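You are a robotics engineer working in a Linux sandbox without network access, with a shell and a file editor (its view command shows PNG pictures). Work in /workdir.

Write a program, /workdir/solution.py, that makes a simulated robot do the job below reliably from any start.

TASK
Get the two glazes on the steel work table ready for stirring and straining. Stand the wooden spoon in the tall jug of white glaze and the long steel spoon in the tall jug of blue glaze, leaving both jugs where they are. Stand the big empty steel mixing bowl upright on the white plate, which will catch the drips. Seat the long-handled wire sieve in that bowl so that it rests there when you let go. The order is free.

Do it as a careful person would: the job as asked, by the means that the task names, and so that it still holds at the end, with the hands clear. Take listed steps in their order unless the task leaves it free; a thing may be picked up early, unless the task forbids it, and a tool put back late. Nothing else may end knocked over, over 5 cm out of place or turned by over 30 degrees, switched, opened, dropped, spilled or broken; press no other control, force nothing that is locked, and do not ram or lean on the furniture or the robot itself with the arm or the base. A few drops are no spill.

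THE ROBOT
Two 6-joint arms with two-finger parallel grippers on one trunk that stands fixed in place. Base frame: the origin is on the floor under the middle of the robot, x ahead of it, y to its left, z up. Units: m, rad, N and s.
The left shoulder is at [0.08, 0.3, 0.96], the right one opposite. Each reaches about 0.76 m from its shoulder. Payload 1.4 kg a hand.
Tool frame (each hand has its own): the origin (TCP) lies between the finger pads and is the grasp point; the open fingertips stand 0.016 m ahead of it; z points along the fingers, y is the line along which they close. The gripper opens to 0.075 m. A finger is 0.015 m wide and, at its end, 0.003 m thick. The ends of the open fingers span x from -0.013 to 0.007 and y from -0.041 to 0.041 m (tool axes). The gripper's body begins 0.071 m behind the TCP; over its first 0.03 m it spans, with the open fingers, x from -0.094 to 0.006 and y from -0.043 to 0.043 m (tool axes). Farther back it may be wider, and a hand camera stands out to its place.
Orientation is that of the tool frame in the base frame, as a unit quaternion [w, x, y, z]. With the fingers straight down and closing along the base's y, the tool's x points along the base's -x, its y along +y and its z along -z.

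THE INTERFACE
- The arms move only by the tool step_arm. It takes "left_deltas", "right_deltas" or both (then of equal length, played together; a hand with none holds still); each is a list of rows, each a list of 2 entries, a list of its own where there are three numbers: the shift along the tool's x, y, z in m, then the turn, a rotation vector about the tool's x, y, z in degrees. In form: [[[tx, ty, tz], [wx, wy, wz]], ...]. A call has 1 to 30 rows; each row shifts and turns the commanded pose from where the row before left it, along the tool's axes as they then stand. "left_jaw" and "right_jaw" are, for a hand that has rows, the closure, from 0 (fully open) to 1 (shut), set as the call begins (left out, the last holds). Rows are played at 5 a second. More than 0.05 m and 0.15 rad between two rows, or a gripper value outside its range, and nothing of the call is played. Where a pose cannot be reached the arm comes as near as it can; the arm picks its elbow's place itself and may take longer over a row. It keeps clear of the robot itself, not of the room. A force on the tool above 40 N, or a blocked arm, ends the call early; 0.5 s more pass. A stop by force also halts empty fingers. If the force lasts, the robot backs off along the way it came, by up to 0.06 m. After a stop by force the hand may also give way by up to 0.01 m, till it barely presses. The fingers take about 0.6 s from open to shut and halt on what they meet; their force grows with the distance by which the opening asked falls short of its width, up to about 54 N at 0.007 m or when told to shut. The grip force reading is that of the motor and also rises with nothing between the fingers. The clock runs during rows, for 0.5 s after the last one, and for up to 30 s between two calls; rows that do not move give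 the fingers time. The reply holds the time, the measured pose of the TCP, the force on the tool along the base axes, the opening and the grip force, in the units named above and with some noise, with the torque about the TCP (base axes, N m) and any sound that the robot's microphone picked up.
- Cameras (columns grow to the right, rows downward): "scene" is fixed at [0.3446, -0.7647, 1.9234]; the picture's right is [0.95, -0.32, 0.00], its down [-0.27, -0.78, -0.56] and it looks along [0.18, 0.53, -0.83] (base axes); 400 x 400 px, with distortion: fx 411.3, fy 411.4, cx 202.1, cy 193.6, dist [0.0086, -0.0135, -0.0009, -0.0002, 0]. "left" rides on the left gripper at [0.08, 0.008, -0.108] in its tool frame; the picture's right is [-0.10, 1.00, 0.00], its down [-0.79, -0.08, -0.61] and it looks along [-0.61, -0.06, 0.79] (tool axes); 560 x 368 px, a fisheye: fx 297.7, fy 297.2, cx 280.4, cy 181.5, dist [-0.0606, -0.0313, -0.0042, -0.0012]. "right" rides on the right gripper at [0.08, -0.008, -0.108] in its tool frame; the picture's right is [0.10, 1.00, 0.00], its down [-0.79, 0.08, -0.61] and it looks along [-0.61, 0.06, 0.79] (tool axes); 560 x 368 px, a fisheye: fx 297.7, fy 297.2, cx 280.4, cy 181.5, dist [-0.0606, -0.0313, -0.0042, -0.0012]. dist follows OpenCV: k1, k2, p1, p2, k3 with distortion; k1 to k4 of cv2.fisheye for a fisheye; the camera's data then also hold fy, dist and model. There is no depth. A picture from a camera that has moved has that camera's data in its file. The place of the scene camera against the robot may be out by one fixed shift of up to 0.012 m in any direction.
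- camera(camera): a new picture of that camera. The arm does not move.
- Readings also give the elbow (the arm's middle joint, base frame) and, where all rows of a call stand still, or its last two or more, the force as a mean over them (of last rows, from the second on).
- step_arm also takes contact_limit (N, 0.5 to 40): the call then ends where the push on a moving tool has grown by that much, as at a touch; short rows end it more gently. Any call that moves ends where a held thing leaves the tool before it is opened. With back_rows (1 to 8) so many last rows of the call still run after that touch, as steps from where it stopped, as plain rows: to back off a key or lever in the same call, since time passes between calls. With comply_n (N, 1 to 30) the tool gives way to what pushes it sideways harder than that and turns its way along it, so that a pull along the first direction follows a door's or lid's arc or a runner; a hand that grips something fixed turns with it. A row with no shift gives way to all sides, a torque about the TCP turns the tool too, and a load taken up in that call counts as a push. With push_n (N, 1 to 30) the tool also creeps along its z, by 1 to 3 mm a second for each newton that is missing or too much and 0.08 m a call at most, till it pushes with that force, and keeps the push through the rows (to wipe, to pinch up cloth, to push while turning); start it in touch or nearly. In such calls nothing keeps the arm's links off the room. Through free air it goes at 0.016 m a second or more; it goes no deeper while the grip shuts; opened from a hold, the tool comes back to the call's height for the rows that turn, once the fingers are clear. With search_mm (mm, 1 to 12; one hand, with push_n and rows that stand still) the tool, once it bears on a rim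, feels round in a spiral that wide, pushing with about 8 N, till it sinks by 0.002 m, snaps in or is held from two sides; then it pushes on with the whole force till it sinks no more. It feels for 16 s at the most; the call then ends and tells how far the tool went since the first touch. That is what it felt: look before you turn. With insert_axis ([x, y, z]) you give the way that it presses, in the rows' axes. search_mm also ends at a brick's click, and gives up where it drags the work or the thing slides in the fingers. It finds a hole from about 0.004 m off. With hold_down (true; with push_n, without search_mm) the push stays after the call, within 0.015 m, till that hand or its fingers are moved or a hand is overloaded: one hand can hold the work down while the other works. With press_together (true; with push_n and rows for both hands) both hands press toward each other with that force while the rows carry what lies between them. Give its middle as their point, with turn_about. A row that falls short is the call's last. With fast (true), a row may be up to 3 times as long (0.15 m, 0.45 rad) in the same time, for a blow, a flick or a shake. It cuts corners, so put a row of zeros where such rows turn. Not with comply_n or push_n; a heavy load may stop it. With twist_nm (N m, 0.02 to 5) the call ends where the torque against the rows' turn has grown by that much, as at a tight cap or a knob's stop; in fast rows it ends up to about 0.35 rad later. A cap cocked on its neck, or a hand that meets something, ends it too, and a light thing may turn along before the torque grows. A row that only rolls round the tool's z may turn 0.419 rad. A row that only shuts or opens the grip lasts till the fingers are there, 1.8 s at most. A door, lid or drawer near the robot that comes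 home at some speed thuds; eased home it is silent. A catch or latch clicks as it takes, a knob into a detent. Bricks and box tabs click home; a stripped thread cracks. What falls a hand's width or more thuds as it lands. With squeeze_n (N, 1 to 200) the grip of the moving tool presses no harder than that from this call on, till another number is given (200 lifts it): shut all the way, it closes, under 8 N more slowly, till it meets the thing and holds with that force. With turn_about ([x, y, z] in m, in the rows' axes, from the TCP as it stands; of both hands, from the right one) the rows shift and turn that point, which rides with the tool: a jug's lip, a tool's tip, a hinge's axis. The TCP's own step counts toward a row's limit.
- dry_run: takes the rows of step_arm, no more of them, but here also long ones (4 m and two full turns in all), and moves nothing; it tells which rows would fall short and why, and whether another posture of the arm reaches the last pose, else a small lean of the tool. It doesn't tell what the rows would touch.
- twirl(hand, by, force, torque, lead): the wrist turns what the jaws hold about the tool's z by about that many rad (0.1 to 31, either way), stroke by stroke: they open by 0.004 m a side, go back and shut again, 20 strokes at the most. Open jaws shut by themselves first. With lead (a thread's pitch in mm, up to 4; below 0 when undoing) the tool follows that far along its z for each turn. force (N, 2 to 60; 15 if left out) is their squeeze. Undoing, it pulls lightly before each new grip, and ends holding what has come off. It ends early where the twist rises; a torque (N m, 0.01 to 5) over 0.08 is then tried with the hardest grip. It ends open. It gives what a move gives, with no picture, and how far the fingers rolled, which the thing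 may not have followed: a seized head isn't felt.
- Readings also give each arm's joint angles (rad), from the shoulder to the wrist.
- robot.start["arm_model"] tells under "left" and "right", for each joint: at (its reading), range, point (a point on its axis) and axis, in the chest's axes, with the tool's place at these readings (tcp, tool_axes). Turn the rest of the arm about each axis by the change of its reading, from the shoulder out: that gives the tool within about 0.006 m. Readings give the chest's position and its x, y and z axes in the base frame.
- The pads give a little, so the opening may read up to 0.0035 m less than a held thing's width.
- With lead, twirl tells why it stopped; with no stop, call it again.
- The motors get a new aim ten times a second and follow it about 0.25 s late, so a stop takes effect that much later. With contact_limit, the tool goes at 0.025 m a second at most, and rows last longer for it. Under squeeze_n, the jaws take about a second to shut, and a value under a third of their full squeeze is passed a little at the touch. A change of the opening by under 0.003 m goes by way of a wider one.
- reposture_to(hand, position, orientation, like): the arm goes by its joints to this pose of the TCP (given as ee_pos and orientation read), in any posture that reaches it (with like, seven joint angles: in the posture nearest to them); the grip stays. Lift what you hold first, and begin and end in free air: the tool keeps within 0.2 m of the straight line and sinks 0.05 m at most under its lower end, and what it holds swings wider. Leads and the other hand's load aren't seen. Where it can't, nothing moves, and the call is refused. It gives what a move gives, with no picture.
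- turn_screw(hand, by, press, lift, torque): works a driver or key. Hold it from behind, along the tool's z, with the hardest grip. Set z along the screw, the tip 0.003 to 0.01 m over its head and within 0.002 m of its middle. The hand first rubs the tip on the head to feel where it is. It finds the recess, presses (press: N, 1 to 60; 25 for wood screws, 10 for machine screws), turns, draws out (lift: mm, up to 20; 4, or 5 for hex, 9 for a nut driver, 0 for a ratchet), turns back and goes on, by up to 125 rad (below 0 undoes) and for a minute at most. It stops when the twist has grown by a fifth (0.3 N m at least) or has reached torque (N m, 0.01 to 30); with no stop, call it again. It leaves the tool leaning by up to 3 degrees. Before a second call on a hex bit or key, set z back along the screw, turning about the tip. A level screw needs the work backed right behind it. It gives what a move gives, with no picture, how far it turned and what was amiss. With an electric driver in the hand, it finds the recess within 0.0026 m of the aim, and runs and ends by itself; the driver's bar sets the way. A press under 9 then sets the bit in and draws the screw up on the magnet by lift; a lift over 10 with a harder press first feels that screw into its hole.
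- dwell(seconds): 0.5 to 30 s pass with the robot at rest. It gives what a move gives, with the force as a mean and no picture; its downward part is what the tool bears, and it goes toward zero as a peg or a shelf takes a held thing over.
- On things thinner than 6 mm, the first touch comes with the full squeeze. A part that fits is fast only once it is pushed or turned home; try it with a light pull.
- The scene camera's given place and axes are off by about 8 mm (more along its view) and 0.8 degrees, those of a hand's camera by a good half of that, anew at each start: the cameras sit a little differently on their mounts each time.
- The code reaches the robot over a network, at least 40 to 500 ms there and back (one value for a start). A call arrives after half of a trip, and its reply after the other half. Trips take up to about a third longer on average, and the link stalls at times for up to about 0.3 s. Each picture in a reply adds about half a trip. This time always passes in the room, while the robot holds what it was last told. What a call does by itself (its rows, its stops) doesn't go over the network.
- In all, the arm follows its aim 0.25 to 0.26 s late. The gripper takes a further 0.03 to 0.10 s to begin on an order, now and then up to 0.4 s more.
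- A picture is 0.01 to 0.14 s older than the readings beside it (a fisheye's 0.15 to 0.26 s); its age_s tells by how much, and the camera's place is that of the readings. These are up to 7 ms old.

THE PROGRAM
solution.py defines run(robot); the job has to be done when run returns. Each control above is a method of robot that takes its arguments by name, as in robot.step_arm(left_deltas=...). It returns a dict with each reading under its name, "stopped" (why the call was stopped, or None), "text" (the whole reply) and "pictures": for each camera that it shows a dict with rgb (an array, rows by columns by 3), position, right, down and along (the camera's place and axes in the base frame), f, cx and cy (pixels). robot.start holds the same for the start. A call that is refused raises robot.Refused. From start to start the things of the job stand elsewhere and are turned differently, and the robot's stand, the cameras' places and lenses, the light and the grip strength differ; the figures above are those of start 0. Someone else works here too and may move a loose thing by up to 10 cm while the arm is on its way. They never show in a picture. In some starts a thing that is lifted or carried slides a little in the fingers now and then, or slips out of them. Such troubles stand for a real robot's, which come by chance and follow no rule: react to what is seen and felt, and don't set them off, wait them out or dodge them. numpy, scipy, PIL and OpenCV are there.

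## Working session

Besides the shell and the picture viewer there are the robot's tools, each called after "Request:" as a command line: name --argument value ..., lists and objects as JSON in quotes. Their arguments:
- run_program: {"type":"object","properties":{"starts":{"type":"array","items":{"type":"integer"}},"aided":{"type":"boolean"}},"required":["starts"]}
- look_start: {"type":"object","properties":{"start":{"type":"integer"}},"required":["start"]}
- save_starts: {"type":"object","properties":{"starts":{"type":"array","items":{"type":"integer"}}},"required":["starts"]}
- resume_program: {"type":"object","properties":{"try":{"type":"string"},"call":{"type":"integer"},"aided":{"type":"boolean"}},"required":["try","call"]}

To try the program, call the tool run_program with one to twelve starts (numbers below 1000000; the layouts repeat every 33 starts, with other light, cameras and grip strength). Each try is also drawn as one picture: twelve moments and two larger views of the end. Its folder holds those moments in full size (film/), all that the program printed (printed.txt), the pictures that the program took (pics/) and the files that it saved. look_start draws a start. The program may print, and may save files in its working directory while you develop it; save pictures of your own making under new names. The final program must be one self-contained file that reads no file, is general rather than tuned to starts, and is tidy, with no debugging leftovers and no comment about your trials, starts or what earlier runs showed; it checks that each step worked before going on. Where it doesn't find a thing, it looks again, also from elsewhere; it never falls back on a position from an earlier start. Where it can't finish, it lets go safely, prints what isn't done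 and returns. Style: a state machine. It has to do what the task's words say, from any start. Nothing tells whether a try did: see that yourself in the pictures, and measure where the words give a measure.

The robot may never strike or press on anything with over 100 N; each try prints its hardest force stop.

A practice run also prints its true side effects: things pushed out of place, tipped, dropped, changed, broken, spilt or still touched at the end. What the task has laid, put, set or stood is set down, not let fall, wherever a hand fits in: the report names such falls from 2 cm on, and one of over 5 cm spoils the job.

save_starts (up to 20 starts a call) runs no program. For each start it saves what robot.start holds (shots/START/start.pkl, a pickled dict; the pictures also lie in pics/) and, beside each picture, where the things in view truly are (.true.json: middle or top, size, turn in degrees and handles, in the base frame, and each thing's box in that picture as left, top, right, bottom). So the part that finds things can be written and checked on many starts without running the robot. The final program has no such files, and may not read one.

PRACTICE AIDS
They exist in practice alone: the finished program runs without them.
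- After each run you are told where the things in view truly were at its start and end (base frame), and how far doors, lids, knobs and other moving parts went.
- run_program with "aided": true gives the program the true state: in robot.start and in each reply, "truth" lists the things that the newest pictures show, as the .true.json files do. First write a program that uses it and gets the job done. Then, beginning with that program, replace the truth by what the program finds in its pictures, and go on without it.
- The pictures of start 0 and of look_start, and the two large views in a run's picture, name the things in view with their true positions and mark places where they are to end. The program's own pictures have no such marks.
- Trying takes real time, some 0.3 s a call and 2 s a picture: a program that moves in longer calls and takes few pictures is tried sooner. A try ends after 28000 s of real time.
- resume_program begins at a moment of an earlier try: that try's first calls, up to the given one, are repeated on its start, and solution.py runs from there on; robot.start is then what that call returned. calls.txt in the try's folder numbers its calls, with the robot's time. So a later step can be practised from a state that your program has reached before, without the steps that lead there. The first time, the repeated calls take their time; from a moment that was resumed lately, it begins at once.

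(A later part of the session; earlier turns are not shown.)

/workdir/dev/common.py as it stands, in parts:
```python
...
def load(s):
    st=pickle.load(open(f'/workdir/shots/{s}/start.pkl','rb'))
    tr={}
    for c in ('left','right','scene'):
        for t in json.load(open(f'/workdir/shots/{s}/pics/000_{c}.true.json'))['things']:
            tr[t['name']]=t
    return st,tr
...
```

```bash
cd /workdir/dev; cat vis.py outl.py
```

```text
def hand_parts(opening):
    """Corners of the convex parts of the gripper, in the tool frame."""
    half = opening / 2
    finger = np.vstack([box_corners((-0.006, 0.007), (half, half + 0.003), (0.016,)),
                        box_corners((-0.060, 0.007), (half, half + 0.024), (-0.055,)),
                        box_corners((-0.094, 0.007), (half, half + 0.024), (-0.075,))])
    return [finger, finger * [1, -1, 1], box_corners((-0.094, 0.006), (-0.043, 0.043), (-0.105, -0.068))]


EDGE, WARM, BUSY = 0, 2, 3


def cue_field(rgb, free):
    """Per pixel: the edge's direction (as a doubled angle), warmth of colour, fine detail, and whether it counts."""
    smooth = cv2.GaussianBlur(rgb.astype(np.float32), (0, 0), 0.9)
    sharp = smooth - cv2.GaussianBlur(smooth, (0, 0), 5.0)
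    gx, gy = (cv2.Sobel(sharp, cv2.CV_32F, *d, scale=1 / 8) for d in ((1, 0), (0, 1)))
    xx, yy, xy = (gx * gx).mean(2), (gy * gy).mean(2), (gx * gy).mean(2)
    contrast = cv2.GaussianBlur(xx + yy, (0, 0), 2.5) + 2.0
    light = np.log(smooth + 20)
    detail = light.mean(2) - cv2.GaussianBlur(light.mean(2), (0, 0), 2.0)
    detail = np.sqrt(cv2.GaussianBlur(detail * detail, (0, 0), 1.5))
    return np.dstack([(yy - xx) / contrast, -2 * xy / contrast, 2.5 * (light[..., 0] - light[..., 2]),
                      2.5 * detail / (detail + 0.04), np.ones_like(xx)]) * free[..., None]


CELLS = np.dstack([*np.meshgrid(np.arange(0.2, 0.95, 0.002), np.arange(-0.9, 0.9, 0.002)), np.full((900, 375), TABLE)])


class View:
    """One picture, with the lens and the camera's pose."""

    def __init__(self, picture):
        self.rgb, self.frame = np.asarray(picture["rgb"]), camera_pose(picture)
        self.focal = np.array([picture["f"], picture.get("fy", picture["f"])])
        self.centre = np.array([picture["cx"], picture["cy"]])
        self.dist = np.array(picture.get("dist", np.zeros(5)), float)
        self.fisheye = picture.get("model") == "fisheye"
        self.free = np.zeros(self.rgb.shape[:2], np.uint8)
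        self.free[3:-3, 3:-3] = 1
        if self.fisheye:
            rows, columns = np.indices(self.free.shape)
            self.free[np.hypot(columns - self.centre[0], rows - self.centre[1]) > 0.92 * self.focal[0]] = 0
        self.fields = {}

    def lens(self, local):
        x, y, z, k = local[..., 0], local[..., 1], local[..., 2], self.dist
        if self.fisheye:
            radius = np.hypot(x, y) + 1e-9
            angle = np.arctan2(radius, z)
            scale = angle * self.squeeze(angle) / radius
            flat = np.stack([x * scale, y * scale], -1)
        else:
            x, y = x / np.maximum(z, 1e-3), y / np.maximum(z, 1e-3)
            r2 = np.minimum(x * x + y * y, 1.5)
            scale = 1 + r2 * (k[0] + r2 * (k[1] + r2 * k[4]))
            flat = np.stack([x * scale + 2 * k[2] * x * y + k[3] * (r2 + 2 * x * x),
                             y * scale + 2 * k[3] * x * y + k[2] * (r2 + 2 * y * y)], -1)
        return flat * self.focal + self.centre

    def squeeze(self, angle):
        a2, k = np.minimum(angle, 1.15) ** 2, self.dist
        return 1 + a2 * (k[0] + a2 * (k[1] + a2 * (k[2] + a2 * k[3])))

    def project(self, points):
        return self.lens((points - self.frame[:3, 3]) @ self.frame[:3, :3])

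    def rays(self, pixels):
        """Unit rays of a fisheye's pixels, in the camera's axes."""
        flat = (np.asarray(pixels, float) - self.centre) / self.focal
        radius = np.linalg.norm(flat, axis=-1, keepdims=True) + 1e-9
        angle = radius
        for _ in range(15):
            angle = radius / self.squeeze(angle)
        return np.concatenate([flat * np.sin(angle) / radius, np.cos(angle)], -1)

    def cover(self, parts, margin):
        """Leave out of the picture what these convex parts hide."""
        hidden = np.zeros_like(self.free)
        for corners in parts:
            filled = np.vstack([(corners[:, None] * t + corners * (1 - t)).reshape(-1, 3) for t in (0.25, 0.5)])
            cv2.fillConvexPoly(hidden, cv2.convexHull(np.int32(np.clip(self.project(filled), -3000, 3000))), 1)
        self.free[cv2.dilate(hidden, np.ones((2 * margin + 1,) * 2, np.uint8)) > 0] = 0
        self.fields = {}

    def sample(self, image, pixels):
        flat = np.clip(pixels, -50, 3000).astype(np.float32).reshape(-1, pixels.shape[-2], 2)
        return cv2.remap(image, flat, None, cv2.INTER_LINEAR).reshape(*pixels.shape[:-1], -1)

    def support(self, probes, frames, blur):
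        """For each frame and probe: how well the picture bears the probe out, and how far it is in view."""
        if blur not in self.fields:
            self.fields[blur] = cv2.GaussianBlur(cue_field(self.rgb, self.free), (0, 0), blur)
        local, cue = np.linalg.inv(self.frame) @ frames, probes[:, 7]
        first, last = apply(local, probes[:, :3]), apply(local, probes[:, 3:6])
        a, b = self.lens(first), self.lens(last)
        dx, dy = np.moveaxis(unit(b - a), -1, 0)
        side = np.stack([-dy, dx], -1) * (2 * self.focal[0] * probes[:, 6] / np.linalg.norm(first + last, axis=-1))[..., None]
        edge = (cue == EDGE)[:, None]
        one = self.sample(self.fields[blur], np.where(edge, (a + b) / 2 + side, a))
        two = self.sample(self.fields[blur], np.where(edge, (a + b) / 2 - side, b))
        both, step = (one + two) / 2, one * two[..., 4:] - two * one[..., 4:]
        weight = np.minimum(np.linalg.norm(b - a, axis=-1) / 3, 1)
        agree = np.select([cue == EDGE, cue == WARM], [both[..., 0] * (dx * dx - dy * dy) + both[..., 1] * 2 * dx * dy,
                                                      np.tanh(step[..., WARM])], step[..., BUSY])
        return agree * weight, np.where(cue == EDGE, both[..., 4], one[..., 4] * two[..., 4]) * weight

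    def from_above(self, height):
        """The cues over the table's top, as if all in the picture lay at this height."""
        if ("above", height) not in self.fields:
            pixels = self.project(CELLS + height * UP)
            free = self.sample(self.free, pixels)[..., 0] & (np.linalg.norm(np.gradient(pixels, axis=0), axis=-1) > 0.4)
            field = cue_field(self.sample(cv2.GaussianBlur(self.rgb, (0, 0), 0.6), pixels), free)
            self.fields["above", height] = cv2.GaussianBlur(field, (0, 0), 1.8)[::2, ::2].copy()
        return self.fields["above", height]


def feature_matches(views):
    """Rays to the same features in pairs of views: (view a, view b, ray a, ray b)."""
    sift, found = cv2.SIFT_create(contrastThreshold=0.015), []
    for view in views:
        points, codes = sift.detectAndCompute(cv2.cvtColor(view.rgb, cv2.COLOR_RGB2GRAY), view.free)
        found.append((view.rays([p.pt for p in points]), np.sqrt(codes / codes.sum(1, keepdims=True))))
    out = []
    for a, b in itertools.combinations(range(len(views)), 2):
        (rays_a, codes_a), (rays_b, codes_b) = found[a], found[b]
        gap = 1 - codes_a @ codes_b.T
        best, two = gap.argmin(1), np.partition(gap, 1, axis=1)
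        good = (two[:, 0] < 0.64 * two[:, 1]) & (gap.argmin(0)[best] == np.arange(len(best)))
        out += [(a, b, rays_a[i], rays_b[best[i]]) for i in np.flatnonzero(good)]
    return [np.array(column) for column in zip(*out)]


def epipolar_errors(frames, matches):
    """By what angle the two rays of each match miss one another."""
    a, b, rays_a, rays_b = matches
    rays_a = np.einsum("nij,nj->ni", frames[a, :3, :3], rays_a)
    rays_b = np.einsum("nij,nj->ni", frames[b, :3, :3], rays_b)
    base = unit(frames[b, :3, 3] - frames[a, :3, 3])
    across_a, across_b = np.cross(base, rays_a), np.cross(base, rays_b)
    return dot(across_a, rays_b) / np.sqrt(dot(across_a, across_a) + dot(across_b, across_b) + 1e-4)


def robust_fit(errors, start, spread, scales):
    """Gauss-Newton with a prior round zero and outliers weighted down."""
    x = np.array(start, float)
    for scale in np.repeat(scales, 3):
        now = errors(x)
        weight = 1 / (1 + (now / scale) ** 2) / scale
        slope = np.array([(errors(x + 1e-3 * step) - now) / 1e-3 for step in np.diag(spread)]).T * weight[:, None]
        x -= spread * np.linalg.solve(slope.T @ slope + np.eye(len(x)), slope.T @ (now * weight) + x / spread)
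    return x


def wires(segments, radius=0.0, gap=0.012):
    """Probes (end, end, radius, cue) for edges along these segments, or on both sides of a wire of this radius."""
    pieces = np.vstack([chain(np.linspace(a, b, int(np.linalg.norm(b - a) / gap) + 2)) for a, b in segments])
    return np.column_stack([pieces.reshape(-1, 6), np.tile([radius, EDGE], (len(pieces), 1))])


def steps(cue, more, less):
    """Probes for pairs of points, of which the first shows more of the cue."""
    return np.column_stack([more, less, np.tile([0.0, cue], (len(more), 1))])


def oval(centre, length, width, height):
    return ring(1.0, 0.0, 20)[[*range(9), *range(11, 20)]] * [length, width, 0] + [centre, 0, height]


def mirrored(points):
    return np.vstack([chain(points), chain(points) * [1, -1, 1]])


def spoon_looks(cue, edges, end, centre, length, width):
    axis = np.linspace((end + 0.006, 0, 0.005), (centre - length - 0.02, 0, 0.012), 14)
    head = oval(centre, 0.62 * length, 0.62 * width, 0.012)[:, 0]
    round_head = oval(centre, length + 0.018, width + 0.018, 0.005)[:, 0]
    return [edges, wires(oval(centre, length, width, 0.012), 0.0, 0.02), steps(cue, head, round_head),
            steps(cue, axis, axis + [0, 0.025, 0]), steps(cue, axis, axis - [0, 0.025, 0]),
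            steps(cue, axis[[0, 0, 1, 1]], axis[[0, 1, 0, 1]] - [0.035, 0, 0])]


def sieve_looks():
    handle = mirrored([(0.085, 0.019, 0), (0.116, 0.0095, 0), (0.221, 0.012, 0), (0.229, 0.0085, 0), (0.232, 0, 0)])
    ear = mirrored([(-0.086, 0.014, 0), (-0.103, 0.012, 0), (-0.11, 0, 0)])
    parts = [*np.split(wires(ring(0.085, 0.0), 0.002), 2), np.vstack([wires(handle, 0.0018), wires(ear, 0.0015, 0.02)])]
    for part in parts:
        part[:, [2, 5]] = 0.079 - 0.1 * part[:, [0, 3]]
    return parts


def jug_looks(radius, height, surface, level):
    return [*np.split(wires(ring(radius, height), 0.001), 3), wires(ring(surface, level, 32), 0.0, 0.02)]


class Looks:
    """Parts, each made of probes, by which a thing is known in pictures."""

    def __init__(self, parts):
        self.probes = np.vstack(parts)
        self.parts = np.repeat(np.eye(len(parts)), [len(part) for part in parts], 0)

    def evidence(self, views, frames, blur):
        return np.sum([np.array(view.support(self.probes, frames, blur)) @ self.parts for view in views], 0)

    def match(self, views, frames, blur):
        agree, seen = self.evidence(views, frames, blur).sum(-1)
        return agree / (seen + 0.3 * len(self.probes))

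    def belief(self, views, frames):
        """High only where all the parts show: about 0.5 and more for the thing itself."""
        agree, seen = self.evidence(views, frames, 1.5)
        return np.exp(np.log(np.maximum(agree / (seen + 0.3 * self.parts.sum(0)), 0) + 0.03).mean(-1))

    def refine(self, views, place, spread, blurs=(4.0, 1.5, 1.5)):
        """The best of the frames place(row), for rows of about this spread round zero."""
        row, spread = np.zeros(len(spread)), np.array(spread, float)
        views = [view for view in views if view.support(self.probes, place(row[None]), blurs[0])[1].mean() > 0.05]
        for step, blur in enumerate(blurs if views else ()):
            row = maximise(lambda rows: self.match(views, place(rows), blur) - 0.01 * ((rows / spread) ** 2).sum(1),
                           row, spread / 2.5 ** step, 3, 12 * len(spread) + 18)
        return place(row[None])[0]

    def likely_places(self, views, yaws, count, allowed):
        """Frames on the table where the upper probes agree best with the views."""
        top = self.probes[self.probes[:, 2] > self.probes[:, 2].max() - 0.04]
        field = np.sum([view.from_above(round(top[:, 2].mean(), 2)) for view in views], 0)
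        seen = field[..., 4:]
        field = np.dstack([field[..., :2] / np.sqrt(2 * seen + 2), field[..., 2:4] / (seen + 1e-3)])
        cells, cue, scores = CELLS[::2, ::2], np.int32(top[:, 7]), []
        for yaw in yaws:
            a, b = (apply(turned(2, yaw), ends) / 0.004 + 60 for ends in (top[:, :3], top[:, 3:6]))
            across = 2 * bearing(b - a)
            side = np.cross(unit(b - a), UP) * top[:, 6:7] / 0.004
            kernel = np.zeros((121, 121, 4), np.float32)
            for place, channel, weight in [((a + b) / 2 + sign * side, channel, 0.5 * (cue == EDGE) * wave(across))
                                           for sign in (1, -1) for channel, wave in enumerate((np.cos, np.sin))] + [
                                               (a, cue, 1.0 * (cue != EDGE)), (b, cue, -1.0 * (cue != EDGE))]:
                np.add.at(kernel, (np.int32(place[:, 1] + 0.5), np.int32(place[:, 0] + 0.5), channel), weight)
            scores.append(sum(cv2.filter2D(field[..., i], -1, kernel[..., i]) for i in {0, 1, *cue}))
        scores, places = np.where(allowed(cells) & (seen[..., 0] > 0.5), scores, -np.inf), []
        for _ in range(count):
            turn, row, column = np.unravel_index(scores.argmax(), scores.shape)
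            places.append(pose(cells[row, column], np.eye(3)) @ turned(2, yaws[turn]))
            alike = np.cos(np.radians(np.subtract(yaws, yaws[turn]))) > 0.9
            scores[alike, max(row - 10, 0):row + 11, max(column - 10, 0):column + 11] = -np.inf
        return places


def on_table(frame):
    return lambda rows: moved(rows[:, 0], rows[:, 1], 0) @ frame @ turned(2, rows[:, 2])


STEEL_HANDLE = [(-0.133, 0.002, 0.002), (-0.127, 0.008, 0.002), (-0.08, 0.008, 0.008), (0.05, 0.004, 0.018)]
LOOKS = {
    BOWL: Looks([*np.split(wires(ring(0.1243, 0.122, 72), 0.0025), 4), wires(ring(0.057, 0.005, 16), 0.0, 0.03)]),
    PLATE: Looks([*np.split(wires(ring(0.1275, 0.025, 72)), 4), steps(BUSY, ring(0.1275, 0.025, 16)[:, 0], ring(0.05, 0.005, 16)[:, 0])]),
    BLUE: Looks(jug_looks(0.0644, 0.2, 0.056, 0.063) + [steps(WARM, ring(0.12, 0.0, 12)[:, 0], ring(0.035, 0.063, 12)[:, 0])]),
    WHITE: Looks(jug_looks(0.067, 0.202, 0.061, 0.042)),
    SIEVE: Looks(sieve_looks()),
    WOODEN: Looks(spoon_looks(WARM, wires(chain([(-0.148, 0, 0.006), (0.064, 0, 0.008)]), 0.0055, 0.008), -0.149, 0.107, 0.044, 0.024)),
    STEEL: Looks(spoon_looks(BUSY, wires(mirrored(STEEL_HANDLE)), -0.134, 0.094, 0.04, 0.028)),
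}
```

```bash
cd /workdir/dev; cat arm.py plan.py
```

```text
class Setback(Exception):
    """A step did not go as planned."""


class Arm(Kinematics):
    """One arm. Postures are what the motors read; tool poses are where the hand truly is."""

    def __init__(self, robot, hand):
        super().__init__(robot.start, hand)
        self.robot, self.hand, self.reply = robot, hand, robot.start
        self.command, self.jaw = self.home, OPEN
        self.turn_error, self.place_error = np.zeros(4), np.zeros(3)
        self.mount = self.built_mount = np.linalg.inv(self.home) @ camera_pose(robot.start["pictures"][hand])
        self.load = np.zeros((0, 4))

    def reading(self, name):
        return self.reply[f"{self.hand}_{name}"]

    def measured(self):
        return pose(self.reading("ee_pos"), Rotation.from_quat(np.roll(self.reading("orientation"), -1)).as_matrix())

    def posture(self):
        return self.inverse(self.measured())[0]

    def tool_at(self, q):
        out, frame = heading(q[..., 0]), self.forward(q)
        lever = dot(frame[..., :3, 3] - 0.17 * frame[..., :3, 2] - self.joints(q)[..., 2, :], out)
        azimuth, pitch, swing, roll = self.turn_error
        axes = self.tool_axes(q[..., 0] + azimuth, np.pi - q[..., 1:4].sum(-1) + pitch - 0.12 * lever,
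                              q[..., 4] + swing, q[..., 5] + roll)
        ahead, aside, above = self.place_error
        return pose(frame[..., :3, 3] + ahead * out + aside * np.cross(UP, out) + above * UP, axes)

    def view(self, picture):
        view = View(picture)
        view.posture = self.inverse(view.frame @ np.linalg.inv(self.built_mount))[0]
        view.cover([apply(self.forward(view.posture), part) for part in hand_parts(self.reading("opening"))], 12)
        view.frame = self.tool_at(view.posture) @ self.mount
        return view

    def calibrate(self, views):
        """Finds how wrist and camera truly sit, from what the views have in common."""
        matches, postures = feature_matches(views), np.array([view.posture for view in views])

        def cameras(x):
            self.turn_error, self.mount = x[:4], pose(x[4:7], rot(x[7:])) @ self.built_mount
            return self.tool_at(postures) @ self.mount

        spread = np.r_[np.radians([1, 3, 3, 3]), [0.004] * 3, [0.006] * 3]
        best = robust_fit(lambda x: epipolar_errors(cameras(x), matches), np.zeros(10), spread,
                          np.array([20, 12, 6, 3, 1.5, 1]) / 298)
        for view, frame in zip(views, cameras(best)):
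            view.frame = frame

    def solve(self, frames):
        """Postures that bring the hand to these poses, and their room to the joints' ends (rad)."""
        q, slack = self.inverse(frames)
        for _ in range(2):
            read, true = self.forward(q), self.tool_at(q)
            axes = read[..., :3, :3] @ np.swapaxes(true[..., :3, :3], -1, -2) @ frames[..., :3, :3]
            q, slack = self.inverse(pose(frames[..., :3, 3] + read[..., :3, 3] - true[..., :3, 3], axes))
        return q, np.where(slack > 0, self.leeway(q), slack - 1)

    def leeway(self, q):
        return np.minimum(np.minimum(q - self.low, self.high - q).min(-1), (q[..., 2] - 0.2) / 2)

    def raised(self, q, height):
        """The posture after the shoulder alone has lifted the hand by about this much."""
        radius = np.linalg.norm((self.forward(q)[..., :3, 3] - self.base)[..., :2], axis=-1) - self.links[0]
        return q - (height / radius)[..., None] * np.eye(6)[1]

    def balls(self, q, opening, load=None):
        """Centres and radii of the balls that make up hand, load and forearm."""
        local = np.vstack([hand_balls(opening), self.load if load is None else load])
        joints = self.joints(q)
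        forearm = joints[..., 1:2, :] + np.linspace(0.4, 1, 4)[:, None] * (joints[..., 2:3, :] - joints[..., 1:2, :])
        return np.concatenate([apply(self.tool_at(q), local[:, :3]), forearm], -2), np.r_[local[:, 3], [0.04] * 4]

    def follow(self, postures, step=0.04, opening=None, rest=1, **options):
        """Moves through the postures, at most step metres a row. Returns why it stopped early, if it did."""
        corners = np.array([self.inverse(self.command)[0], *postures])
        fine = np.vstack([corners[:1]] + [np.linspace(a, b, 13)[1:] for a, b in chain(corners)])
        frames = self.forward(fine)
        moves = np.linalg.inv(frames[:-1]) @ frames[1:]
        effort = np.cumsum([0, *np.maximum(np.linalg.norm(moves[:, :3, 3], axis=1) / step,
                                           np.linalg.norm(rotvec(moves[:, :3, :3]), axis=1) / (3.2 * step))])
        pace = np.ones(int(effort[-1]) + 2)
        pace[[0, -1]] = 0.5
        marks = np.cumsum(pace) / pace.sum() * effort[-1]
        frames = self.forward(np.column_stack([np.interp(marks, effort, joint) for joint in fine.T]))
        frames = np.array([self.command, *frames] + [frames[-1]] * rest)
        moves = np.linalg.inv(frames[:-1]) @ frames[1:]
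        rows = np.stack([moves[:, :3, 3], np.degrees(rotvec(moves[:, :3, :3]))], 1).round(6).tolist()
        if opening is not None:
            self.jaw = opening
            options[f"{self.hand}_jaw"] = 1 - opening / OPEN
        for first in range(0, len(rows), 30):
            self.reply = self.robot.step_arm(**{f"{self.hand}_deltas": rows[first:first + 30]}, **options)
            short = next((key for key in self.reply if "out of reach" in key), None)
            if self.reply["stopped"] or short:
                self.command = self.measured()
                return self.reply["stopped"] or short
        self.command = frames[-1]
        return None

    def aimed(self):
        return self.inverse(self.command)[0]

    def trimmed(self, q):
        """What to command so that the joints, trailing as they do now, come to rest at q."""
        lag = np.clip(self.aimed() - self.posture(), -0.16, 0.16)
        return np.clip(q + lag, self.low + 0.01, self.high - 0.01)

    def settle(self, q, within=0.002):
        """Takes out what sag and friction have left between the hand and this posture."""
        for _ in range(3):
            miss = np.linalg.inv(self.forward(q)) @ self.measured()
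            if np.linalg.norm(miss[:3, 3]) + 0.06 * np.linalg.norm(rotvec(miss[:3, :3])) < within:
                break
            self.follow([self.trimmed(q)], 0.008)

    def grip(self, opening):
        return self.follow([self.aimed()], opening=opening, rest=3)


def handle_grasps(places, heights, leans, tilts, backwards):
    """Pinches from above on a handle along x. The hand leans toward +x; its camera looks from +x unless backwards."""
    return moved(places, 0, heights) @ turned(0, tilts) @ turned(1, leans) @ turned(2, 180 * backwards) @ turned(0, 180.0)


class Handling:
    """The ways to hold a thing and to set it down, each with its cost."""

    def __init__(self, grasps, grasp_costs, goals, goal_costs, opening, lift, drop, target):
        self.grasps, self.grasp_costs, self.goals, self.goal_costs = grasps, grasp_costs, goals, goal_costs
        self.opening, self.lift, self.drop, self.target = opening, lift, drop, target


def bowl_handling(room):
    around, slant, side = grid(np.arange(0, 360, 10.0), np.arange(-15, 61, 7.5), (-90.0, 90.0))
    grasps = (turned(2, around) @ moved(0.1245, 0, 0.125) @ turned(1, 12.0) @ moved(0, 0, -0.017)
              @ turned(2, side) @ turned(1, slant) @ turned(0, 180.0))
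    goals = room.things[PLATE] @ moved(0, 0, 0.005) @ turned(2, np.arange(0, 360, 5.0))
    return Handling(grasps, (slant / 60) ** 2, goals, np.zeros(len(goals)), 0.05, 0.07, 0.06, PLATE)


def spoon_grasps(name, places, leans, backwards):
    place, lean, tilt, backwards = grid(places, leans, np.arange(-15, 16, 5.0), backwards)
    grasps = handle_grasps(LENGTH[name] / 2 - place, 0.0, lean, tilt, backwards)
    tips = apply(grasps, box_corners((-0.013, 0.007), (-0.02, 0.02), (0.016,)))
    grasps[:, 2, 3] += 0.0015 - tips[..., 2].min(1)
    return grasps, (lean / 40) ** 2 + (tilt / 12) ** 2


def spoon_handling(room, name, jug):
    grasps, costs = spoon_grasps(name, np.arange(0.2, LENGTH[name] - 0.02, 0.01), np.arange(-10, 31, 5.0), (0,))
    around, lean, out = grid(np.arange(0, 360, 10.0), np.arange(-5, 21, 5.0), (-0.015, 0.0, 0.015))
    goals = (room.things[jug] @ turned(2, around) @ moved(out, 0, 0.009) @ turned(1, 90 + lean)
             @ moved(-LENGTH[name] / 2, 0, -0.008))
    return Handling(grasps, costs, goals, ((lean - 12) / 20) ** 2, 0.036, 0.06, 0.235, jug)


def sieve_grasps(places, leans, tilts, backwards):
    place, lean, tilt, backwards = grid(places, leans, tilts, backwards)
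    return handle_grasps(place, 0.079 - 0.1 * place, lean + 6, tilt, backwards), lean, tilt


def sieve_handling(room):
    grasps, lean, tilt = sieve_grasps((0.165,), np.arange(20, 51, 5.0), (-4.0, 0.0, 4.0), (0,))
    goals = room.things[BOWL] @ turned(2, np.arange(0, 360, 10.0)) @ moved(0.045, 0, 0.017) @ turned(1, -23.0)
    return Handling(grasps, ((lean - 40) / 30) ** 2 + (tilt / 5) ** 2, goals, np.zeros(len(goals)), 0.06, 0.06, 0.13, BOWL)


def turning_handling(arm, room, name, way):
    """Ways to slide a spoon or the sieve round on the table till the arm can take it up as way needs."""
    if name == SIEVE:
        grasps, lean, tilt = sieve_grasps((0.18, 0.2), np.arange(-30, 41, 10.0), np.arange(-20, 21, 5.0), (0, 1))
        costs, shifts = (lean / 60) ** 2 + (tilt / 20) ** 2, (0.0,)
    else:
        grasps, costs = spoon_grasps(name, np.arange(0.11, 0.22, 0.025), np.arange(-30, 31, 10.0), (0, 1))
        shifts = np.arange(-0.12, 0.13, 0.04)
    now, balls = room.things[name], SHAPES[name].balls
    x, y, yaw = grid(shifts, shifts, np.arange(-105, 106, 15.0))
    part = np.linspace(0, 1, 9)[:, None]
    sweep = moved(part * x, part * y, 0) @ now @ turned(2, part * yaw)
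    points = apply(sweep, balls[:, :3])
    gaps = room.clearance(points, balls[:, 3], skip=(name,)).min(-1)
    front = points[..., balls[:, 2] < 0.02, 0].min(-1)
    free = (gaps[1:].min(0) >= np.minimum(gaps[0], 0.012)) & (front[-1] >= np.minimum(front[0], room.front()))
    goals = sweep[-1, free]
    effort = crowding(gaps[-1, free] / 2) + (4 * np.hypot(x, y) + abs(yaw) / 300)[free]
    ahead = way.grasp_costs + onward(arm, way, way.grasps)
    few = np.argsort(ahead)[:30]
    poses = goals[:, None] @ way.grasps[few]
    best = np.argsort(effort + (ahead[few] + cramp(arm.solve(poses)[1] - 0.1)).min(1))[:60]
    again = ahead[few] + picking_costs(arm, room, name, way, poses[best].reshape(-1, 4, 4), 0.1).reshape(-1, len(few))
    return Handling(grasps, costs, goals[best], effort[best] + again.min(1), way.opening, 0.06, 0.06, None)


def cramp(leeway):
    return np.where(leeway > 0.045, (np.maximum(0.25 - leeway, 0) / 0.17) ** 2, np.inf)


def crowding(gap):
    return np.where(gap > 0.002, (np.maximum(0.025 - gap, 0) / 0.012) ** 2, np.inf)


def onward(arm, way, grasps):
    """For each grasp, the least that setting the thing down can cost."""
    return (way.goal_costs + cramp(arm.solve(way.goals @ grasps[:, None])[1])).min(1, initial=np.inf)


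def held_balls(name, grasp):
    balls = SHAPES[name].balls
    return np.column_stack([apply(np.linalg.inv(grasp), balls[:, :3]), balls[:, 3]])


def arc(arm, q, height):
    return np.linspace(q, arm.raised(q, height), int(height / 0.025) + 2)


def best_placing(arm, room, name, way, grasp, bound=np.inf):
    """The cheapest way to set the thing down from this grasp: (cost, posture, goal)."""
    postures, leeway = arm.solve(way.goals @ grasp)
    costs, load = way.goal_costs + cramp(leeway), held_balls(name, grasp)
    best = (np.inf, None, None)
    for i in np.argsort(costs)[:40]:
        if costs[i] >= min(bound, best[0]):
            break
        points, radii = arm.balls(arc(arm, postures[i], way.drop), way.opening, load)
        gaps = room.clearance(points, radii, skip=(name,), hollow=(way.target,))
        if name not in LENGTH:
            mine = slice(-4 - len(load), -4)
            gaps[:, mine] = room.clearance(points[:, mine], radii[mine], skip=(name, way.target, PLATE))
        cost = costs[i] + crowding(gaps.min())
        if cost < best[0]:
            best = (cost, postures[i], way.goals[i])
    return best


def picking_costs(arm, room, name, way, poses, spare=0.0):
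    """What it costs the open hand to come down to each of these poses."""
    postures, leeway = arm.solve(poses)
    costs = cramp(leeway - spare)
    usable = np.isfinite(costs)
    points, radii = arm.balls(np.linspace(postures[usable], arm.raised(postures[usable], way.lift), 3), way.opening)
    gaps = room.clearance(points, radii, skip=(name,)).min((0, 2))
    above = (points[0, :, :, 2] - radii - TABLE)[:, radii >= 0.005].min(1)
    costs[usable] += crowding(np.minimum(gaps, above + 0.01))
    return costs


def best_grasp(arm, room, name, way):
    """The cheapest grasp from which the thing can also be set down: (cost, grasp)."""
    own = SHAPES[name].distance(apply(way.grasps, HAND_BODY[:, :3]).reshape(-1, 3), True)
    costs = way.grasp_costs + crowding((own.reshape(-1, len(HAND_BODY)) - HAND_BODY[:, 3]).min(1) + 0.005)
    costs += picking_costs(arm, room, name, way, room.things[name] @ way.grasps)
    grasps, costs = way.grasps[np.isfinite(costs)], costs[np.isfinite(costs)]
    least, best = costs + onward(arm, way, grasps), (np.inf, None)
    for i in np.argsort(least)[:60]:
        if least[i] >= best[0] - 0.1:
            break
        cost = costs[i] + best_placing(arm, room, name, way, grasps[i], best[0] - costs[i])[0]
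        if cost < best[0]:
            best = (cost, grasps[i])
    return best


def route(arm, room, goal, skip=(), level=None):
    """Postures from the present one to the goal, round what is in the way. level: a tool direction to keep upright."""
    t = np.linspace(0, 1, 25)[:, None]
    line = arm.posture() * (1 - t) + goal * t
    bumps = np.hstack([np.sin(np.pi * t) ** 0.7, np.sin(2 * np.pi * t)])

    def paths(rows):
        return line + bumps @ rows.reshape(-1, 2, 6)

    def gaps(q):
        points, radii = arm.balls(q, arm.jaw)
        return np.minimum(room.clearance(points, radii, skip), points[..., 2] - radii - TABLE).min(-1)

    def score(rows):
        q = paths(rows)
        cost = (np.maximum(0.04 - gaps(q), 0) ** 2).sum(1) * 3000 + (np.maximum(0.07 - arm.leeway(q), 0) ** 2).sum(1) * 3000
        if level is not None:
            cost += 10 * np.maximum(0.9 - (arm.tool_at(q)[..., :3, :3] @ level)[..., 2], 0).mean(1)
        return -cost - 8 * (np.diff(q, axis=1) ** 2 * [3, 3, 2, 1, 1, 0.5]).sum((1, 2))

    def safe(q):
        ends = gaps(q[[0, -1]]).min()
        return gaps(q).min() > min(0.02, ends - 0.006) and arm.leeway(q[1:]).min() > min(0.02, arm.leeway(q[0]))

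    if gaps(line).min() >= min(0.04, gaps(line[[0, -1]]).min()):
        return line[1:]
    for lift, rounds in ((0.3, 8), (0.7, 16)):
        best = paths(maximise(score, -lift * np.eye(12)[1], [0.2, 0.25, 0.25, 0.3, 0.2, 0.2] + [0.15] * 6, rounds, 72))[0]
        if safe(best):
            return best[1:]
    raise Setback("no free way for the arm")
```

```bash
cd /workdir/dev; cat aid.py a2.py dv.py e4.py mk.sh; cat v1.py; cat mm.py; cat lg.sh
```

```text
NAMES={'steel mixing bowl':(BOWL,0),'white plate':(PLATE,0),'sieve':(SIEVE,-0.061),'wooden spoon':(WOODEN,0),'serving spoon':(STEEL,0),'white glaze jug':(WHITE,0.0185),'blue glaze jug':(BLUE,0.0185)}
def truth_frame(t):
    n,off=NAMES[t['name']]
    z=t['foot_top_z'][0] if n==BOWL and t['tilt']<10 else TABLE
    return pose([*t['centre'][:2],z],rot([0,0,np.radians(t['yaw'])]))@moved(off,0,0)
def truth_room(tr,room=None):
    room=room or Room()
    for k,t in tr.items():
        if k in NAMES: room.place(NAMES[k][0],truth_frame(t))
    if not room.bottles and 'teal gel colour' in tr:
        c=np.array(tr['teal gel colour']['centre'])
        room.bottles=[moved(c[0]+dx,c[1]+dy,TABLE) for dx,dy in ((0,0),(.012,-.052),(0,-.104))]
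    return room
import time
def truth(r):
    t=r['truth']
    if isinstance(t,dict): t=t.get('things',t)
    return {a['name']:a for a in t}
INV={v[0]:k for k,v in NAMES.items()}
def log(*a):
    with open('log.txt','a') as f: print(*a,file=f)
def say(arm,tag,stop=None):
    log('  ',tag,'t',arm.reply['time_s'],'pos',arm.reading('ee_pos'),'lag',((arm.measured()-arm.command)[:3,3]*1000).round(),np.degrees(arm.posture()-arm.aimed()).round(1),'F',arm.reading('ft_force'),'M',arm.reading('moment'),'open',arm.reading('opening'),'grip',arm.reading('grasp_force'),'STOP '+str(stop) if stop else '',[ (k,v) for k,v in arm.reply.items() if 'sound' in k or 'heard' in k] or '')
def brief(t): return t and (t['centre'],t['yaw'],t['tilt'])
def run(robot):
    np.set_printoptions(precision=3,suppress=True,linewidth=200)
    R,L=Arm(robot,'right'),Arm(robot,'left'); room=truth_room(truth(robot.start))
    def look(name=None,cam='scene'):
        r=robot.camera(camera=cam); tr=truth(r)
        for k,t in tr.items():
            if k in NAMES and NAMES[k][0]!=name and NAMES[k][0] not in room.standing:
                n=NAMES[k][0]; F=truth_frame(t)
                if n in room.things and np.linalg.norm((F-room.things[n])[:3,3])>0.004: log('   MOVED',n,room.things[n][:3,3],F[:3,3],'yaw',np.degrees(bearing(room.things[n][:3,0])).round(),t['yaw'],t['tilt'])
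                room.place(n,F)
        return tr
    def park(arm): 
        return arm.solve(arm.aim(45 if arm is L else -45,0.26,1.2,50,0,0))[0]
    for arm in (L,R):
        q=arm.solve(shifted(arm.home,UP*max(0,1.0-arm.home[2,3])))[0]
        arm.follow([q,arm.raised(q,0.1),park(arm)],opening=0.05)
    look()
    for name,arm,mk in ((BOWL,R,lambda:bowl_handling(room)),(STEEL,R,lambda:spoon_handling(room,STEEL,BLUE)),(WOODEN,R,lambda:spoon_handling(room,WOODEN,WHITE)),(SIEVE,L,lambda:sieve_handling(room))):
      if arm is L: R.follow(route(R,room,park(R)))
      for attempt in range(4):
        log(name,attempt)
        for _ in range(3):
            way=mk(); c,g=best_grasp(arm,room,name,way)
            turning=c>3 and name!=BOWL
            if turning:
                way2=turning_handling(arm,room,name,way); c2,g2=best_grasp(arm,room,name,way2)
                if c2+2.5<c: way,c,g=way2,c2,g2
                else: turning=False
            if g is None: break
            was=room.things[name]; q=arm.solve(was@g)[0]
            stop=arm.follow(route(arm,room,arm.raised(q,way.lift)),opening=way.opening); say(arm,'hover',stop)
            look(cam=arm.hand)
            if np.abs(room.things[name]-was).max()<0.004: break
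        if g is None: log('no grasp'); break
        log('   grasp %.2f'%c,g[:3,3],g[:3,2],np.degrees(q).round())
        arm.settle(arm.raised(q,way.lift)); say(arm,'settled')
        stop=arm.follow([arm.trimmed(arm.raised(q,0.02))],0.015); say(arm,'near',stop)
        if name in LENGTH:
            stop=arm.follow([arm.trimmed(arm.raised(q,-0.012))],0.005); say(arm,'touch',stop)
        else:
            stop=arm.follow([arm.trimmed(q)],0.008); say(arm,'at',stop)
        log('   off',((arm.tool_at(arm.posture())-was@g)[:3,3]*1000).round(1))
        if turning:
            arm.grip(0.034 if name==SIEVE else 0.0); say(arm,'fork'); look(name,arm.hand)
            goal=best_placing(arm,room,name,way,g)[2]; up=0.0 if name==SIEVE else 0.015
            P=arm.solve(shifted(blend(was,goal,np.linspace(0,1,7)),UP*up)@g)[0]
            stop=arm.follow([arm.raised(P[0],0.004),*arm.raised(P,0.004),P[-1],arm.raised(P[-1],-up)],0.012); say(arm,'slid',stop)
            arm.grip(way.opening); arm.follow([arm.raised(arm.posture(),0.08)],0.015)
            log('   wanted',goal[:2,3],np.degrees(bearing(goal[:3,0]))); look(); continue
        arm.grip(0.0); say(arm,'shut'); t=look(name,arm.hand).get(INV[name]); log('  ',brief(t))
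        arm.load=held_balls(name,g)
        def inhand(tag):
            t=look(name).get(INV[name])
            if t:
                T=arm.tool_at(arm.posture()); F=T@np.linalg.inv(g)
                exp=F[:3,:3]@np.array([-NAMES[INV[name]][1],0,SHAPES[name].top/2])+F[:3,3]
                log('   inhand',tag,((t['centre']-exp)@T[:3,:3]*1000).round(),'tilt',t['tilt'],'exp %.0f'%np.degrees(np.arccos(F[2,2])),t['centre'])
        stop=arm.follow([arm.raised(arm.aimed(),way.lift+0.02)],0.012); say(arm,'lift',stop); inhand('lift')
        if arm.reading('opening')<0.002: stop='empty'
        if not stop:
            c,q2,goal=best_placing(arm,room,name,mk(),g)
            path=route(arm,room,arm.raised(q2,way.drop+0.03),skip=(name,),level=None if name in LENGTH else g[2,:3])
            stop=arm.follow(path,0.03); say(arm,'over',stop); inhand('over'); robot.camera(camera=arm.hand)
        if not stop:
            c,q3,goal=best_placing(arm,room,name,mk(),g)
            if np.abs(q3-q2).max()>0.01: q2=q3; arm.follow(route(arm,room,arm.raised(q2,way.drop+0.03),skip=(name,)),0.03)
            arm.settle(arm.raised(q2,way.drop),0.004); say(arm,'settled')
            stop=arm.follow([arm.trimmed(arm.raised(q2,0.035))],0.02); say(arm,'low',stop)
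        if not stop:
            stop=arm.follow([arm.trimmed(q2)],0.006); say(arm,'down',stop)
        if not stop:
            stop=arm.follow([arm.raised(q2,-0.01)],0.006); say(arm,'rest',stop)
            log('   off',((arm.tool_at(arm.posture())-goal@g)[:3,3]*1000).round(1)); inhand('down')
        arm.load=np.zeros((0,4))
        arm.grip(way.opening); say(arm,'open')
        if not stop and name in LENGTH: room.standing[name]=way.target; del room.things[name]
        s2=arm.follow([arm.raised(arm.posture(),0.14 if name in LENGTH and not stop else 0.08)],0.015); say(arm,'away',s2)
        log('  ',brief(look().get(INV[name])))
        if not stop: break
    L.follow(route(L,room,park(L)))
from common import *
import time
for f in ('core','shapes','vis','outl','arm','plan','aid'): exec(compile(open(f'/workdir/dev/{f}.py').read(),f+'.py','exec'))
np.set_printoptions(precision=2,suppress=True,linewidth=200)
class Fake:
    def __init__(s,st): s.start=st
def pics(run,cam):
    d=glob.glob(f'/workdir/runs/{run}')[0]; out=[]
    for f in sorted(glob.glob(d+f'/pics/*_{cam}.png')):
        p=json.load(open(f[:-4]+'.json')); p['rgb']=np.ascontiguousarray(rd(f)); p['file']=f; out.append(p)
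    return out
def draw(im,view,w,F,col,sc=1):
    a,b=(view.project(apply(F,w[:,k:k+3])) for k in (0,3))
    for p,q in zip((a+.5)*sc-.5,(b+.5)*sc-.5):
        if max(abs(p).max(),abs(q).max())<3000: cv2.line(im,tuple(np.int32(p*16)),tuple(np.int32(q*16)),col,1,cv2.LINE_AA,4)
SURV=(0,1,7,11,27,32,3,5,13,14,19,22,29,36)
def survey(s):
    st,tr=load(s); A={h:Arm(Fake(st),h) for h in ('right','left')}; V={}
    cf=f'/tmp/cal{s}.pkl'; C=pickle.load(open(cf,'rb')) if os.path.exists(cf) else {}
    run=[r for r in (f'008_start{s}',f'012_start{s}') if os.path.exists('/workdir/runs/'+r)][0]
    for h,a in A.items():
        a.reply={h+'_opening':0.004}
        if h in C: a.turn_error,a.mount=C[h]
        V[h]=[a.view(p) for p in pics(run,h)[1:]]
        if h not in C: a.calibrate(V[h]); C[h]=(a.turn_error,a.mount)
    pickle.dump(C,open(cf,'wb')); V['scene']=View(pics(run,'scene')[-1])
    return st,tr,A,V
class Arm(Kinematics):
    def __init__(s,robot,h):
        super().__init__(robot.start,h); s.r=robot; s.h=h; s.cmd=s.home
    def go(s,T,jaw=None,line=False):
        q1,sl=s.inverse(T); q0,_=s.inverse(s.cmd)
        m=min((q1-s.low).min(),(s.high-q1).min())
        if m<0.02 or sl<0: print('UNREACH',q1,m,sl); return
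        for n in range(1,200):
            t=np.linspace(0,1,n+1)
            P=blend(s.cmd,T,t) if line else s.forward(q0+np.outer(t,q1-q0))
            D=np.linalg.inv(P[:-1])@P[1:]; w=rotvec(D[:,:3,:3])
            if np.linalg.norm(D[:,:3,3],axis=1).max()<0.045 and np.linalg.norm(w,axis=1).max()<0.14: break
        rows=[[a.tolist(),np.degrees(b).tolist()] for a,b in zip(D[:,:3,3],w)]+[[[0,0,0],[0,0,0]]]
        for i in range(0,len(rows),30):
            k={s.h+'_deltas':rows[i:i+30]}
            if jaw is not None: k[s.h+'_jaw']=jaw
            r=s.r.step_arm(**k)
        s.cmd=T
        if r['stopped'] or np.linalg.norm(T[:3,3]-r[s.h+'_ee_pos'])>0.012: print('BAD',r['text'])
        return r
def run(robot):
    L=Arm(robot,'left'); R=Arm(robot,'right')
    for A in (L,R):
        T=A.cmd.copy(); T[2,3]=max(T[2,3],1.0); A.go(T,line=True,jaw=0.95)
        A.go(A.aim(np.degrees(bearing(T[:3,3]-A.base)),0.26,1.2,50,0,0))
    robot.camera(camera='scene')
    for A,azs in ((R,(-32,-5,22,45)),(L,(30,0,-28))):
        for az in azs:
            if A.go(A.aim(az,0.41,1.28,62,-18,-110)): robot.camera(camera=A.h)
        if A.go(A.aim(azs[-1],0.30,1.22,50,0,0)): robot.camera(camera=A.h)
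        for az in azs[::-1]:
            if A.go(A.aim(az,0.41,1.28,62,18,110)): robot.camera(camera=A.h)
        A.go(A.aim(azs[0],0.26,1.2,50,0,0))
#!/bin/bash
cd /workdir/dev
cat "$@" > ../solution.py
from dv import *
import sys
from multiprocessing import Pool
cv2.setNumThreads(1)
def one(s):
    st,tr,A,V=survey(s); room=truth_room(tr); views=V['right']+V['left']; out={}
    for name in (BOWL,PLATE,BLUE,WHITE,SIEVE,WOODEN,STEEL):
        t0=time.time(); o=LOOKS[name]
        yaws=np.arange(0,360,5.0) if name in (SIEVE,WOODEN,STEEL) else [0.0]
        P=o.likely_places(views,yaws,5,lambda c:c[...,0]>0); t1=time.time()
        R=np.array([o.refine(views,on_table(p),(0.006,0.006,3)) for p in P]); B=o.belief(views,R); T=room.things.get(name,moved(.465,.11,.9))
        e=(R-T)[:,:2,3]*1000; a=np.degrees(bearing(R[:,:3,0]@T[:3,:3]))*(len(yaws)>1); ok=(np.linalg.norm(e,axis=1)<20)&(abs(a)<10)
        i=np.argmax(B*ok); j=np.argmax(B*~ok)
        out[name]='%2d: #%d %.2f %s %2.0f / %.2f %s %.0f  %.1fs'%(s,i if ok.any() else -1,B[i]*ok.any(),e[i].round(),a[i],B[j],e[j].round(),a[j],time.time()-t0)
        if name==BOWL:
            for v in views: v.cover([apply(R[B.argmax()],SHAPES[BOWL].balls[:,:3])],2)
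    return out
if __name__=='__main__':
    with Pool(2) as p: O=p.map(one,[int(a) for a in sys.argv[1:]] or SURV)
    for n in O[0]:
        print(n)
        for k in range(0,len(O),2): print('  '+''.join('%-62s'%o[n] for o in O[k:k+2]))
from common import *
import sys
# usage: mm.py cols scale crop(x0,y0,x1,y1|-) run:pic ...
cols=int(sys.argv[1]); sc=float(sys.argv[2]); crop=sys.argv[3]; ims=[]; lab=[]
for a in sys.argv[4:]:
    r,ps=a.split(':')
    for p in ps.split(','):
        f=sorted(glob.glob(f'/workdir/runs/{r}/pics/{p}*.png'))[0]; im=rd(f)
        if crop!='-':
            x0,y0,x1,y1=map(int,crop.split(',')); im=im[y0:y1,x0:x1]
        ims.append(cv2.resize(im,None,fx=sc,fy=sc,interpolation=cv2.INTER_CUBIC if sc>1 else cv2.INTER_AREA)); lab.append(r.split('start')[1]+':'+os.path.basename(f)[:3])
montage(ims,cols,'m.png',lab)
#!/bin/bash
# compact log view
sed -E "s/ F \[[^]]*\] M \[[^]]*\]//; s/ +/ /g; s/ pos \[[^]]*\]//; s/ grip [0-9.-]+//" "$@" | cut -c1-210
```

```bash
cd /workdir/dev; cat common.py mont.py p1.py; ls ../runs; ls ../runs/011_start2 ../runs/011_start2/pics; cat ../shots/0/pics/000_scene.true.json | head -c 3500; python -c "
import pickle
s=pickle.load(open('/workdir/shots/0/start.pkl','rb'))
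print(s.keys()); print({k:v for k,v in s['pictures']['scene'].items() if k!='rgb'})"
```

```text
import pickle, json, numpy as np, cv2
def load(s):
    st=pickle.load(open(f'/workdir/shots/{s}/start.pkl','rb'))
    tr={}
    for c in ('left','right','scene'):
        for t in json.load(open(f'/workdir/shots/{s}/pics/000_{c}.true.json'))['things']:
            tr[t['name']]=t
    return st,tr
def save(n,rgb): cv2.imwrite(n,np.ascontiguousarray(rgb[...,::-1]))
import glob,os
def montage(ims,cols,name,labels=None):
    h=max(i.shape[0] for i in ims); w=max(i.shape[1] for i in ims)
    rows=(len(ims)+cols-1)//cols
    M=np.zeros((h*rows,w*cols,3),np.uint8)
    for k,i in enumerate(ims):
        i=np.ascontiguousarray(i).copy()
        if labels: cv2.putText(i,str(labels[k]),(4,16),0,0.55,(255,255,0),2)
        M[k//cols*h:k//cols*h+i.shape[0],k%cols*w:k%cols*w+i.shape[1]]=i
    save(name,M)
def rd(f): return cv2.imread(f)[...,::-1]
from common import *
import sys
d=glob.glob(f'/workdir/runs/{sys.argv[1]}*')[0]
fs=sorted(glob.glob(d+'/pics/*'+(sys.argv[2] if len(sys.argv)>2 else '')+'.png'))
if len(sys.argv)>3: fs=fs[slice(*[int(a) if a else None for a in sys.argv[3].split(':')])]
montage([rd(f) for f in fs],3,'m.png',[os.path.basename(f)[:-4] for f in fs])
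from dv import *
import sys
for s in map(int,sys.argv[1:]):
    st,tr=load(s); room=truth_room(tr); R=Arm(Fake(st),'right'); L=Arm(Fake(st),'left')
    if PLATE not in room.things: room.place(PLATE,moved(.465,.11,.9))
    for name,arm,mk in ((BOWL,R,lambda:bowl_handling(room)),(STEEL,R,lambda:spoon_handling(room,STEEL,BLUE)),(WOODEN,R,lambda:spoon_handling(room,WOODEN,WHITE)),(SIEVE,L,lambda:sieve_handling(room))):
      for k in range(2):
        t=time.time(); way=mk(); c,g=best_grasp(arm,room,name,way); tag=''
        if g is None and name!=BOWL: way=turning_handling(arm,room,name,way); c,g=best_grasp(arm,room,name,way); tag='TURN'
        F=room.things[name]
        if g is None: print(s,name,'NONE',F[:2,3],np.degrees(bearing(F[:3,0])).round()); break
        c2,q,goal=best_placing(arm,room,name,way,g); q0=arm.solve(F@g)[0]
        print(s,name,tag,'%.2f %.2f'%(c,c2),F[:2,3],np.degrees(bearing(F[:3,0])).round(),(g[:3,3]*1000).round(),g[:3,2].round(2),g[0,0].round(1),np.degrees(q0).round(),np.degrees(q).round(),goal[:2,3],np.degrees(bearing(goal[:3,0])).round(),'%.1fs'%(time.time()-t))
        if not tag: break
        room.place(name,goal)
      if name==BOWL: room.place(BOWL,room.things[PLATE]@moved(0,0,.005))
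      elif name in LENGTH: del room.things[name]; room.standing[name]=mk().target
003_start27
004_start0
005_start0
006_start0
006_start4
007_start0
008_start0
008_start1
008_start11
008_start27
008_start32
008_start7
009_start11
009_start4
009_start7
010_start0
010_start1
010_start11
011_start13
011_start2
011_start27
011_start3
011_start4
011_start5
012_start13
012_start14
012_start19
012_start22
012_start29
012_start3
012_start36
012_start5
../runs/011_start2:
calls.txt
film
film.png
log.txt
pics
printed.txt
solution.py

../runs/011_start2/pics:
000_left.json
000_left.png
000_right.json
000_right.png
000_scene.json
000_scene.png
004_scene.json
004_scene.png
006_right.json
006_right.png
015_right.json
015_right.png
017_scene.json
017_scene.png
020_scene.json
020_scene.png
021_right.json
021_right.png
030_scene.json
030_scene.png
033_scene.json
033_scene.png
036_right.json
036_right.png
044_right.json
044_right.png
047_scene.json
047_scene.png
050_scene.json
050_scene.png
051_right.json
051_right.png
060_scene.json
060_scene.png
063_right.json
063_right.png
071_right.json
071_right.png
074_scene.json
074_scene.png
077_scene.json
077_scene.png
079_right.json
079_right.png
087_right.json
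087_right.png
090_scene.json
090_scene.png
093_scene.json
093_scene.png
094_right.json
094_right.png
100_scene.json
100_scene.png
103_scene.json
103_scene.png
106_left.json
106_left.png
112_left.json
112_left.png
114_scene.json
114_scene.png
116_scene.json
116_scene.png
117_left.json
117_left.png
124_scene.json
124_scene.png
127_scene.json
127_scene.png
{"time_s": 0.0, "things": [{"name": "wooden spoon", "centre": [0.46, -0.43, 0.908], "size": [0.299, 0.048, 0.016], "yaw": 90.0, "tilt": 0, "foot_top_z": [0.9, 0.916], "handles": [[0.46, -0.489, 0.906]], "box": [184, 252, 229, 363]}, {"name": "white glaze jug", "centre": [0.482, -0.201, 1.002], "size": [0.172, 0.135, 0.203], "yaw": -75.0, "tilt": 0, "foot_top_z": [0.9, 1.103], "box": [162, 171, 218, 250]}, {"name": "serving spoon", "centre": [0.52, -0.45, 0.911], "size": [0.268, 0.057, 0.021], "yaw": 90.0, "tilt": 0, "foot_top_z": [0.9, 0.922], "handles": [[0.52, -0.487, 0.91]], "box": [209, 255, 254, 356]}, {"name": "blue glaze jug", "centre": [0.492, -0.068, 1.0], "size": [0.164, 0.127, 0.2], "yaw": 16.0, "tilt": 0, "foot_top_z": [0.9, 1.1], "box": [148, 126, 205, 201]}, {"name": "steel mixing bowl", "centre": [0.65, -0.45, 0.962], "size": [0.26, 0.256, 0.125], "yaw": 90.0, "tilt": 0, "foot_top_z": [0.9, 1.025], "box": [231, 222, 341, 324]}, {"name": "plate", "top": [0.515, 0.16, 0.905], "size": [0.129, 0.129], "yaw": 90.0}, {"name": "sieve", "centre": [0.479, 0.481, 0.946], "size": [0.347, 0.17, 0.093], "yaw": 95.0, "tilt": 0, "foot_top_z": [0.9, 0.993], "handles": [[0.469, 0.589, 0.961]], "box": [111, 39, 161, 97]}, {"name": "white plate", "centre": [0.515, 0.16, 0.913], "size": [0.256, 0.256, 0.026], "yaw": 90.0, "tilt": 0, "foot_top_z": [0.9, 0.926], "box": [126, 104, 203, 162]}, {"name": "teal gel colour", "centre":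 [0.478, -0.647, 0.956], "size": [0.042, 0.042, 0.113], "yaw": 85.0, "tilt": 0, "foot_top_z": [0.9, 1.013], "box": [237, 373, 258, 399]}, {"name": "large sponge crumb", "centre": [0.492, 0.012, 0.904], "size": [0.011, 0.01, 0.007], "yaw": 110.0, "tilt": 0, "foot_top_z": [0.9, 0.907]}, {"name": "lid", "centre": [0.478, -0.647, 1.008], "size": [0.028, 0.028, 0.016], "yaw": 85.0, "tilt": 0, "foot_top_z": [1.0, 1.016], "box": [242, 373, 257, 389]}, {"name": "egg yellow gel colour", "centre": [0.49, -0.699, 0.956], "size": [0.042, 0.042, 0.113], "yaw": 100.0, "tilt": 0, "foot_top_z": [0.9, 1.013], "box": [253, 396, 264, 402]}, {"name": "lid", "centre": [0.49, -0.699, 1.008], "size": [0.028, 0.028, 0.016], "yaw": 100.0, "tilt": 0, "foot_top_z": [1.0, 1.016], "box": [258, 396, 272, 402]}, {"name": "white gel colour", "centre": [0.478, -0.751, 0.956], "size": [0.042, 0.042, 0.113], "yaw": 115.0, "tilt": 0, "foot_top_z": [0.9, 1.013]}]}dict_keys(['stopped', 'text', 'time_s', 'left_ee_pos', 'left_orientation', 'left_ft_force', 'left_moment', 'left_opening', 'left_grasp_force', 'left_joint angles', 'left_elbow', 'right_ee_pos', 'right_orientation', 'right_ft_force', 'right_moment', 'right_opening', 'right_grasp_force', 'right_joint angles', 'right_elbow', 'chest position', 'chest axes', 'pictures', 'arm_model'])
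{'position': array([ 0.3446, -0.7647,  1.9234]), 'right': array([ 0.9465, -0.3227,  0.    ]), 'down': array([-0.2672, -0.7838, -0.5606]), 'along': array([ 0.1809,  0.5306, -0.8281]), 'f': 411.3, 'cx': 202.1, 'cy': 193.6, 'fy': 411.4, 'dist': array([ 0.0086, -0.0135, -0.0009, -0.0002,  0.    ]), 'model': 'radial', 'age_s': 0.118}
```

View /workdir/start0/pics/000_scene.png

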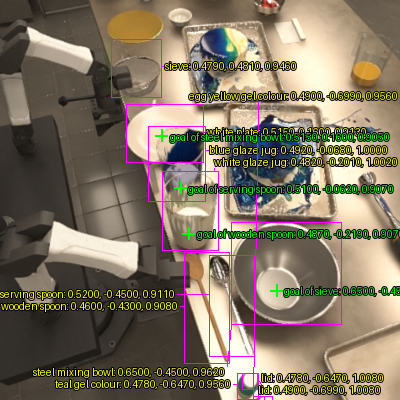

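```bash
cd /workdir/dev; python mm.py 3 0.8 - 011_start2:006,015,021,036,044,051,063,087,094,106,112,117; cp m.png m1.png; python mm.py 4 1.0 - 011_start2:004,017,020,033,047,050,060,090,093,103,116,127; cp m.png m2.png
```

```text
(no output)
```

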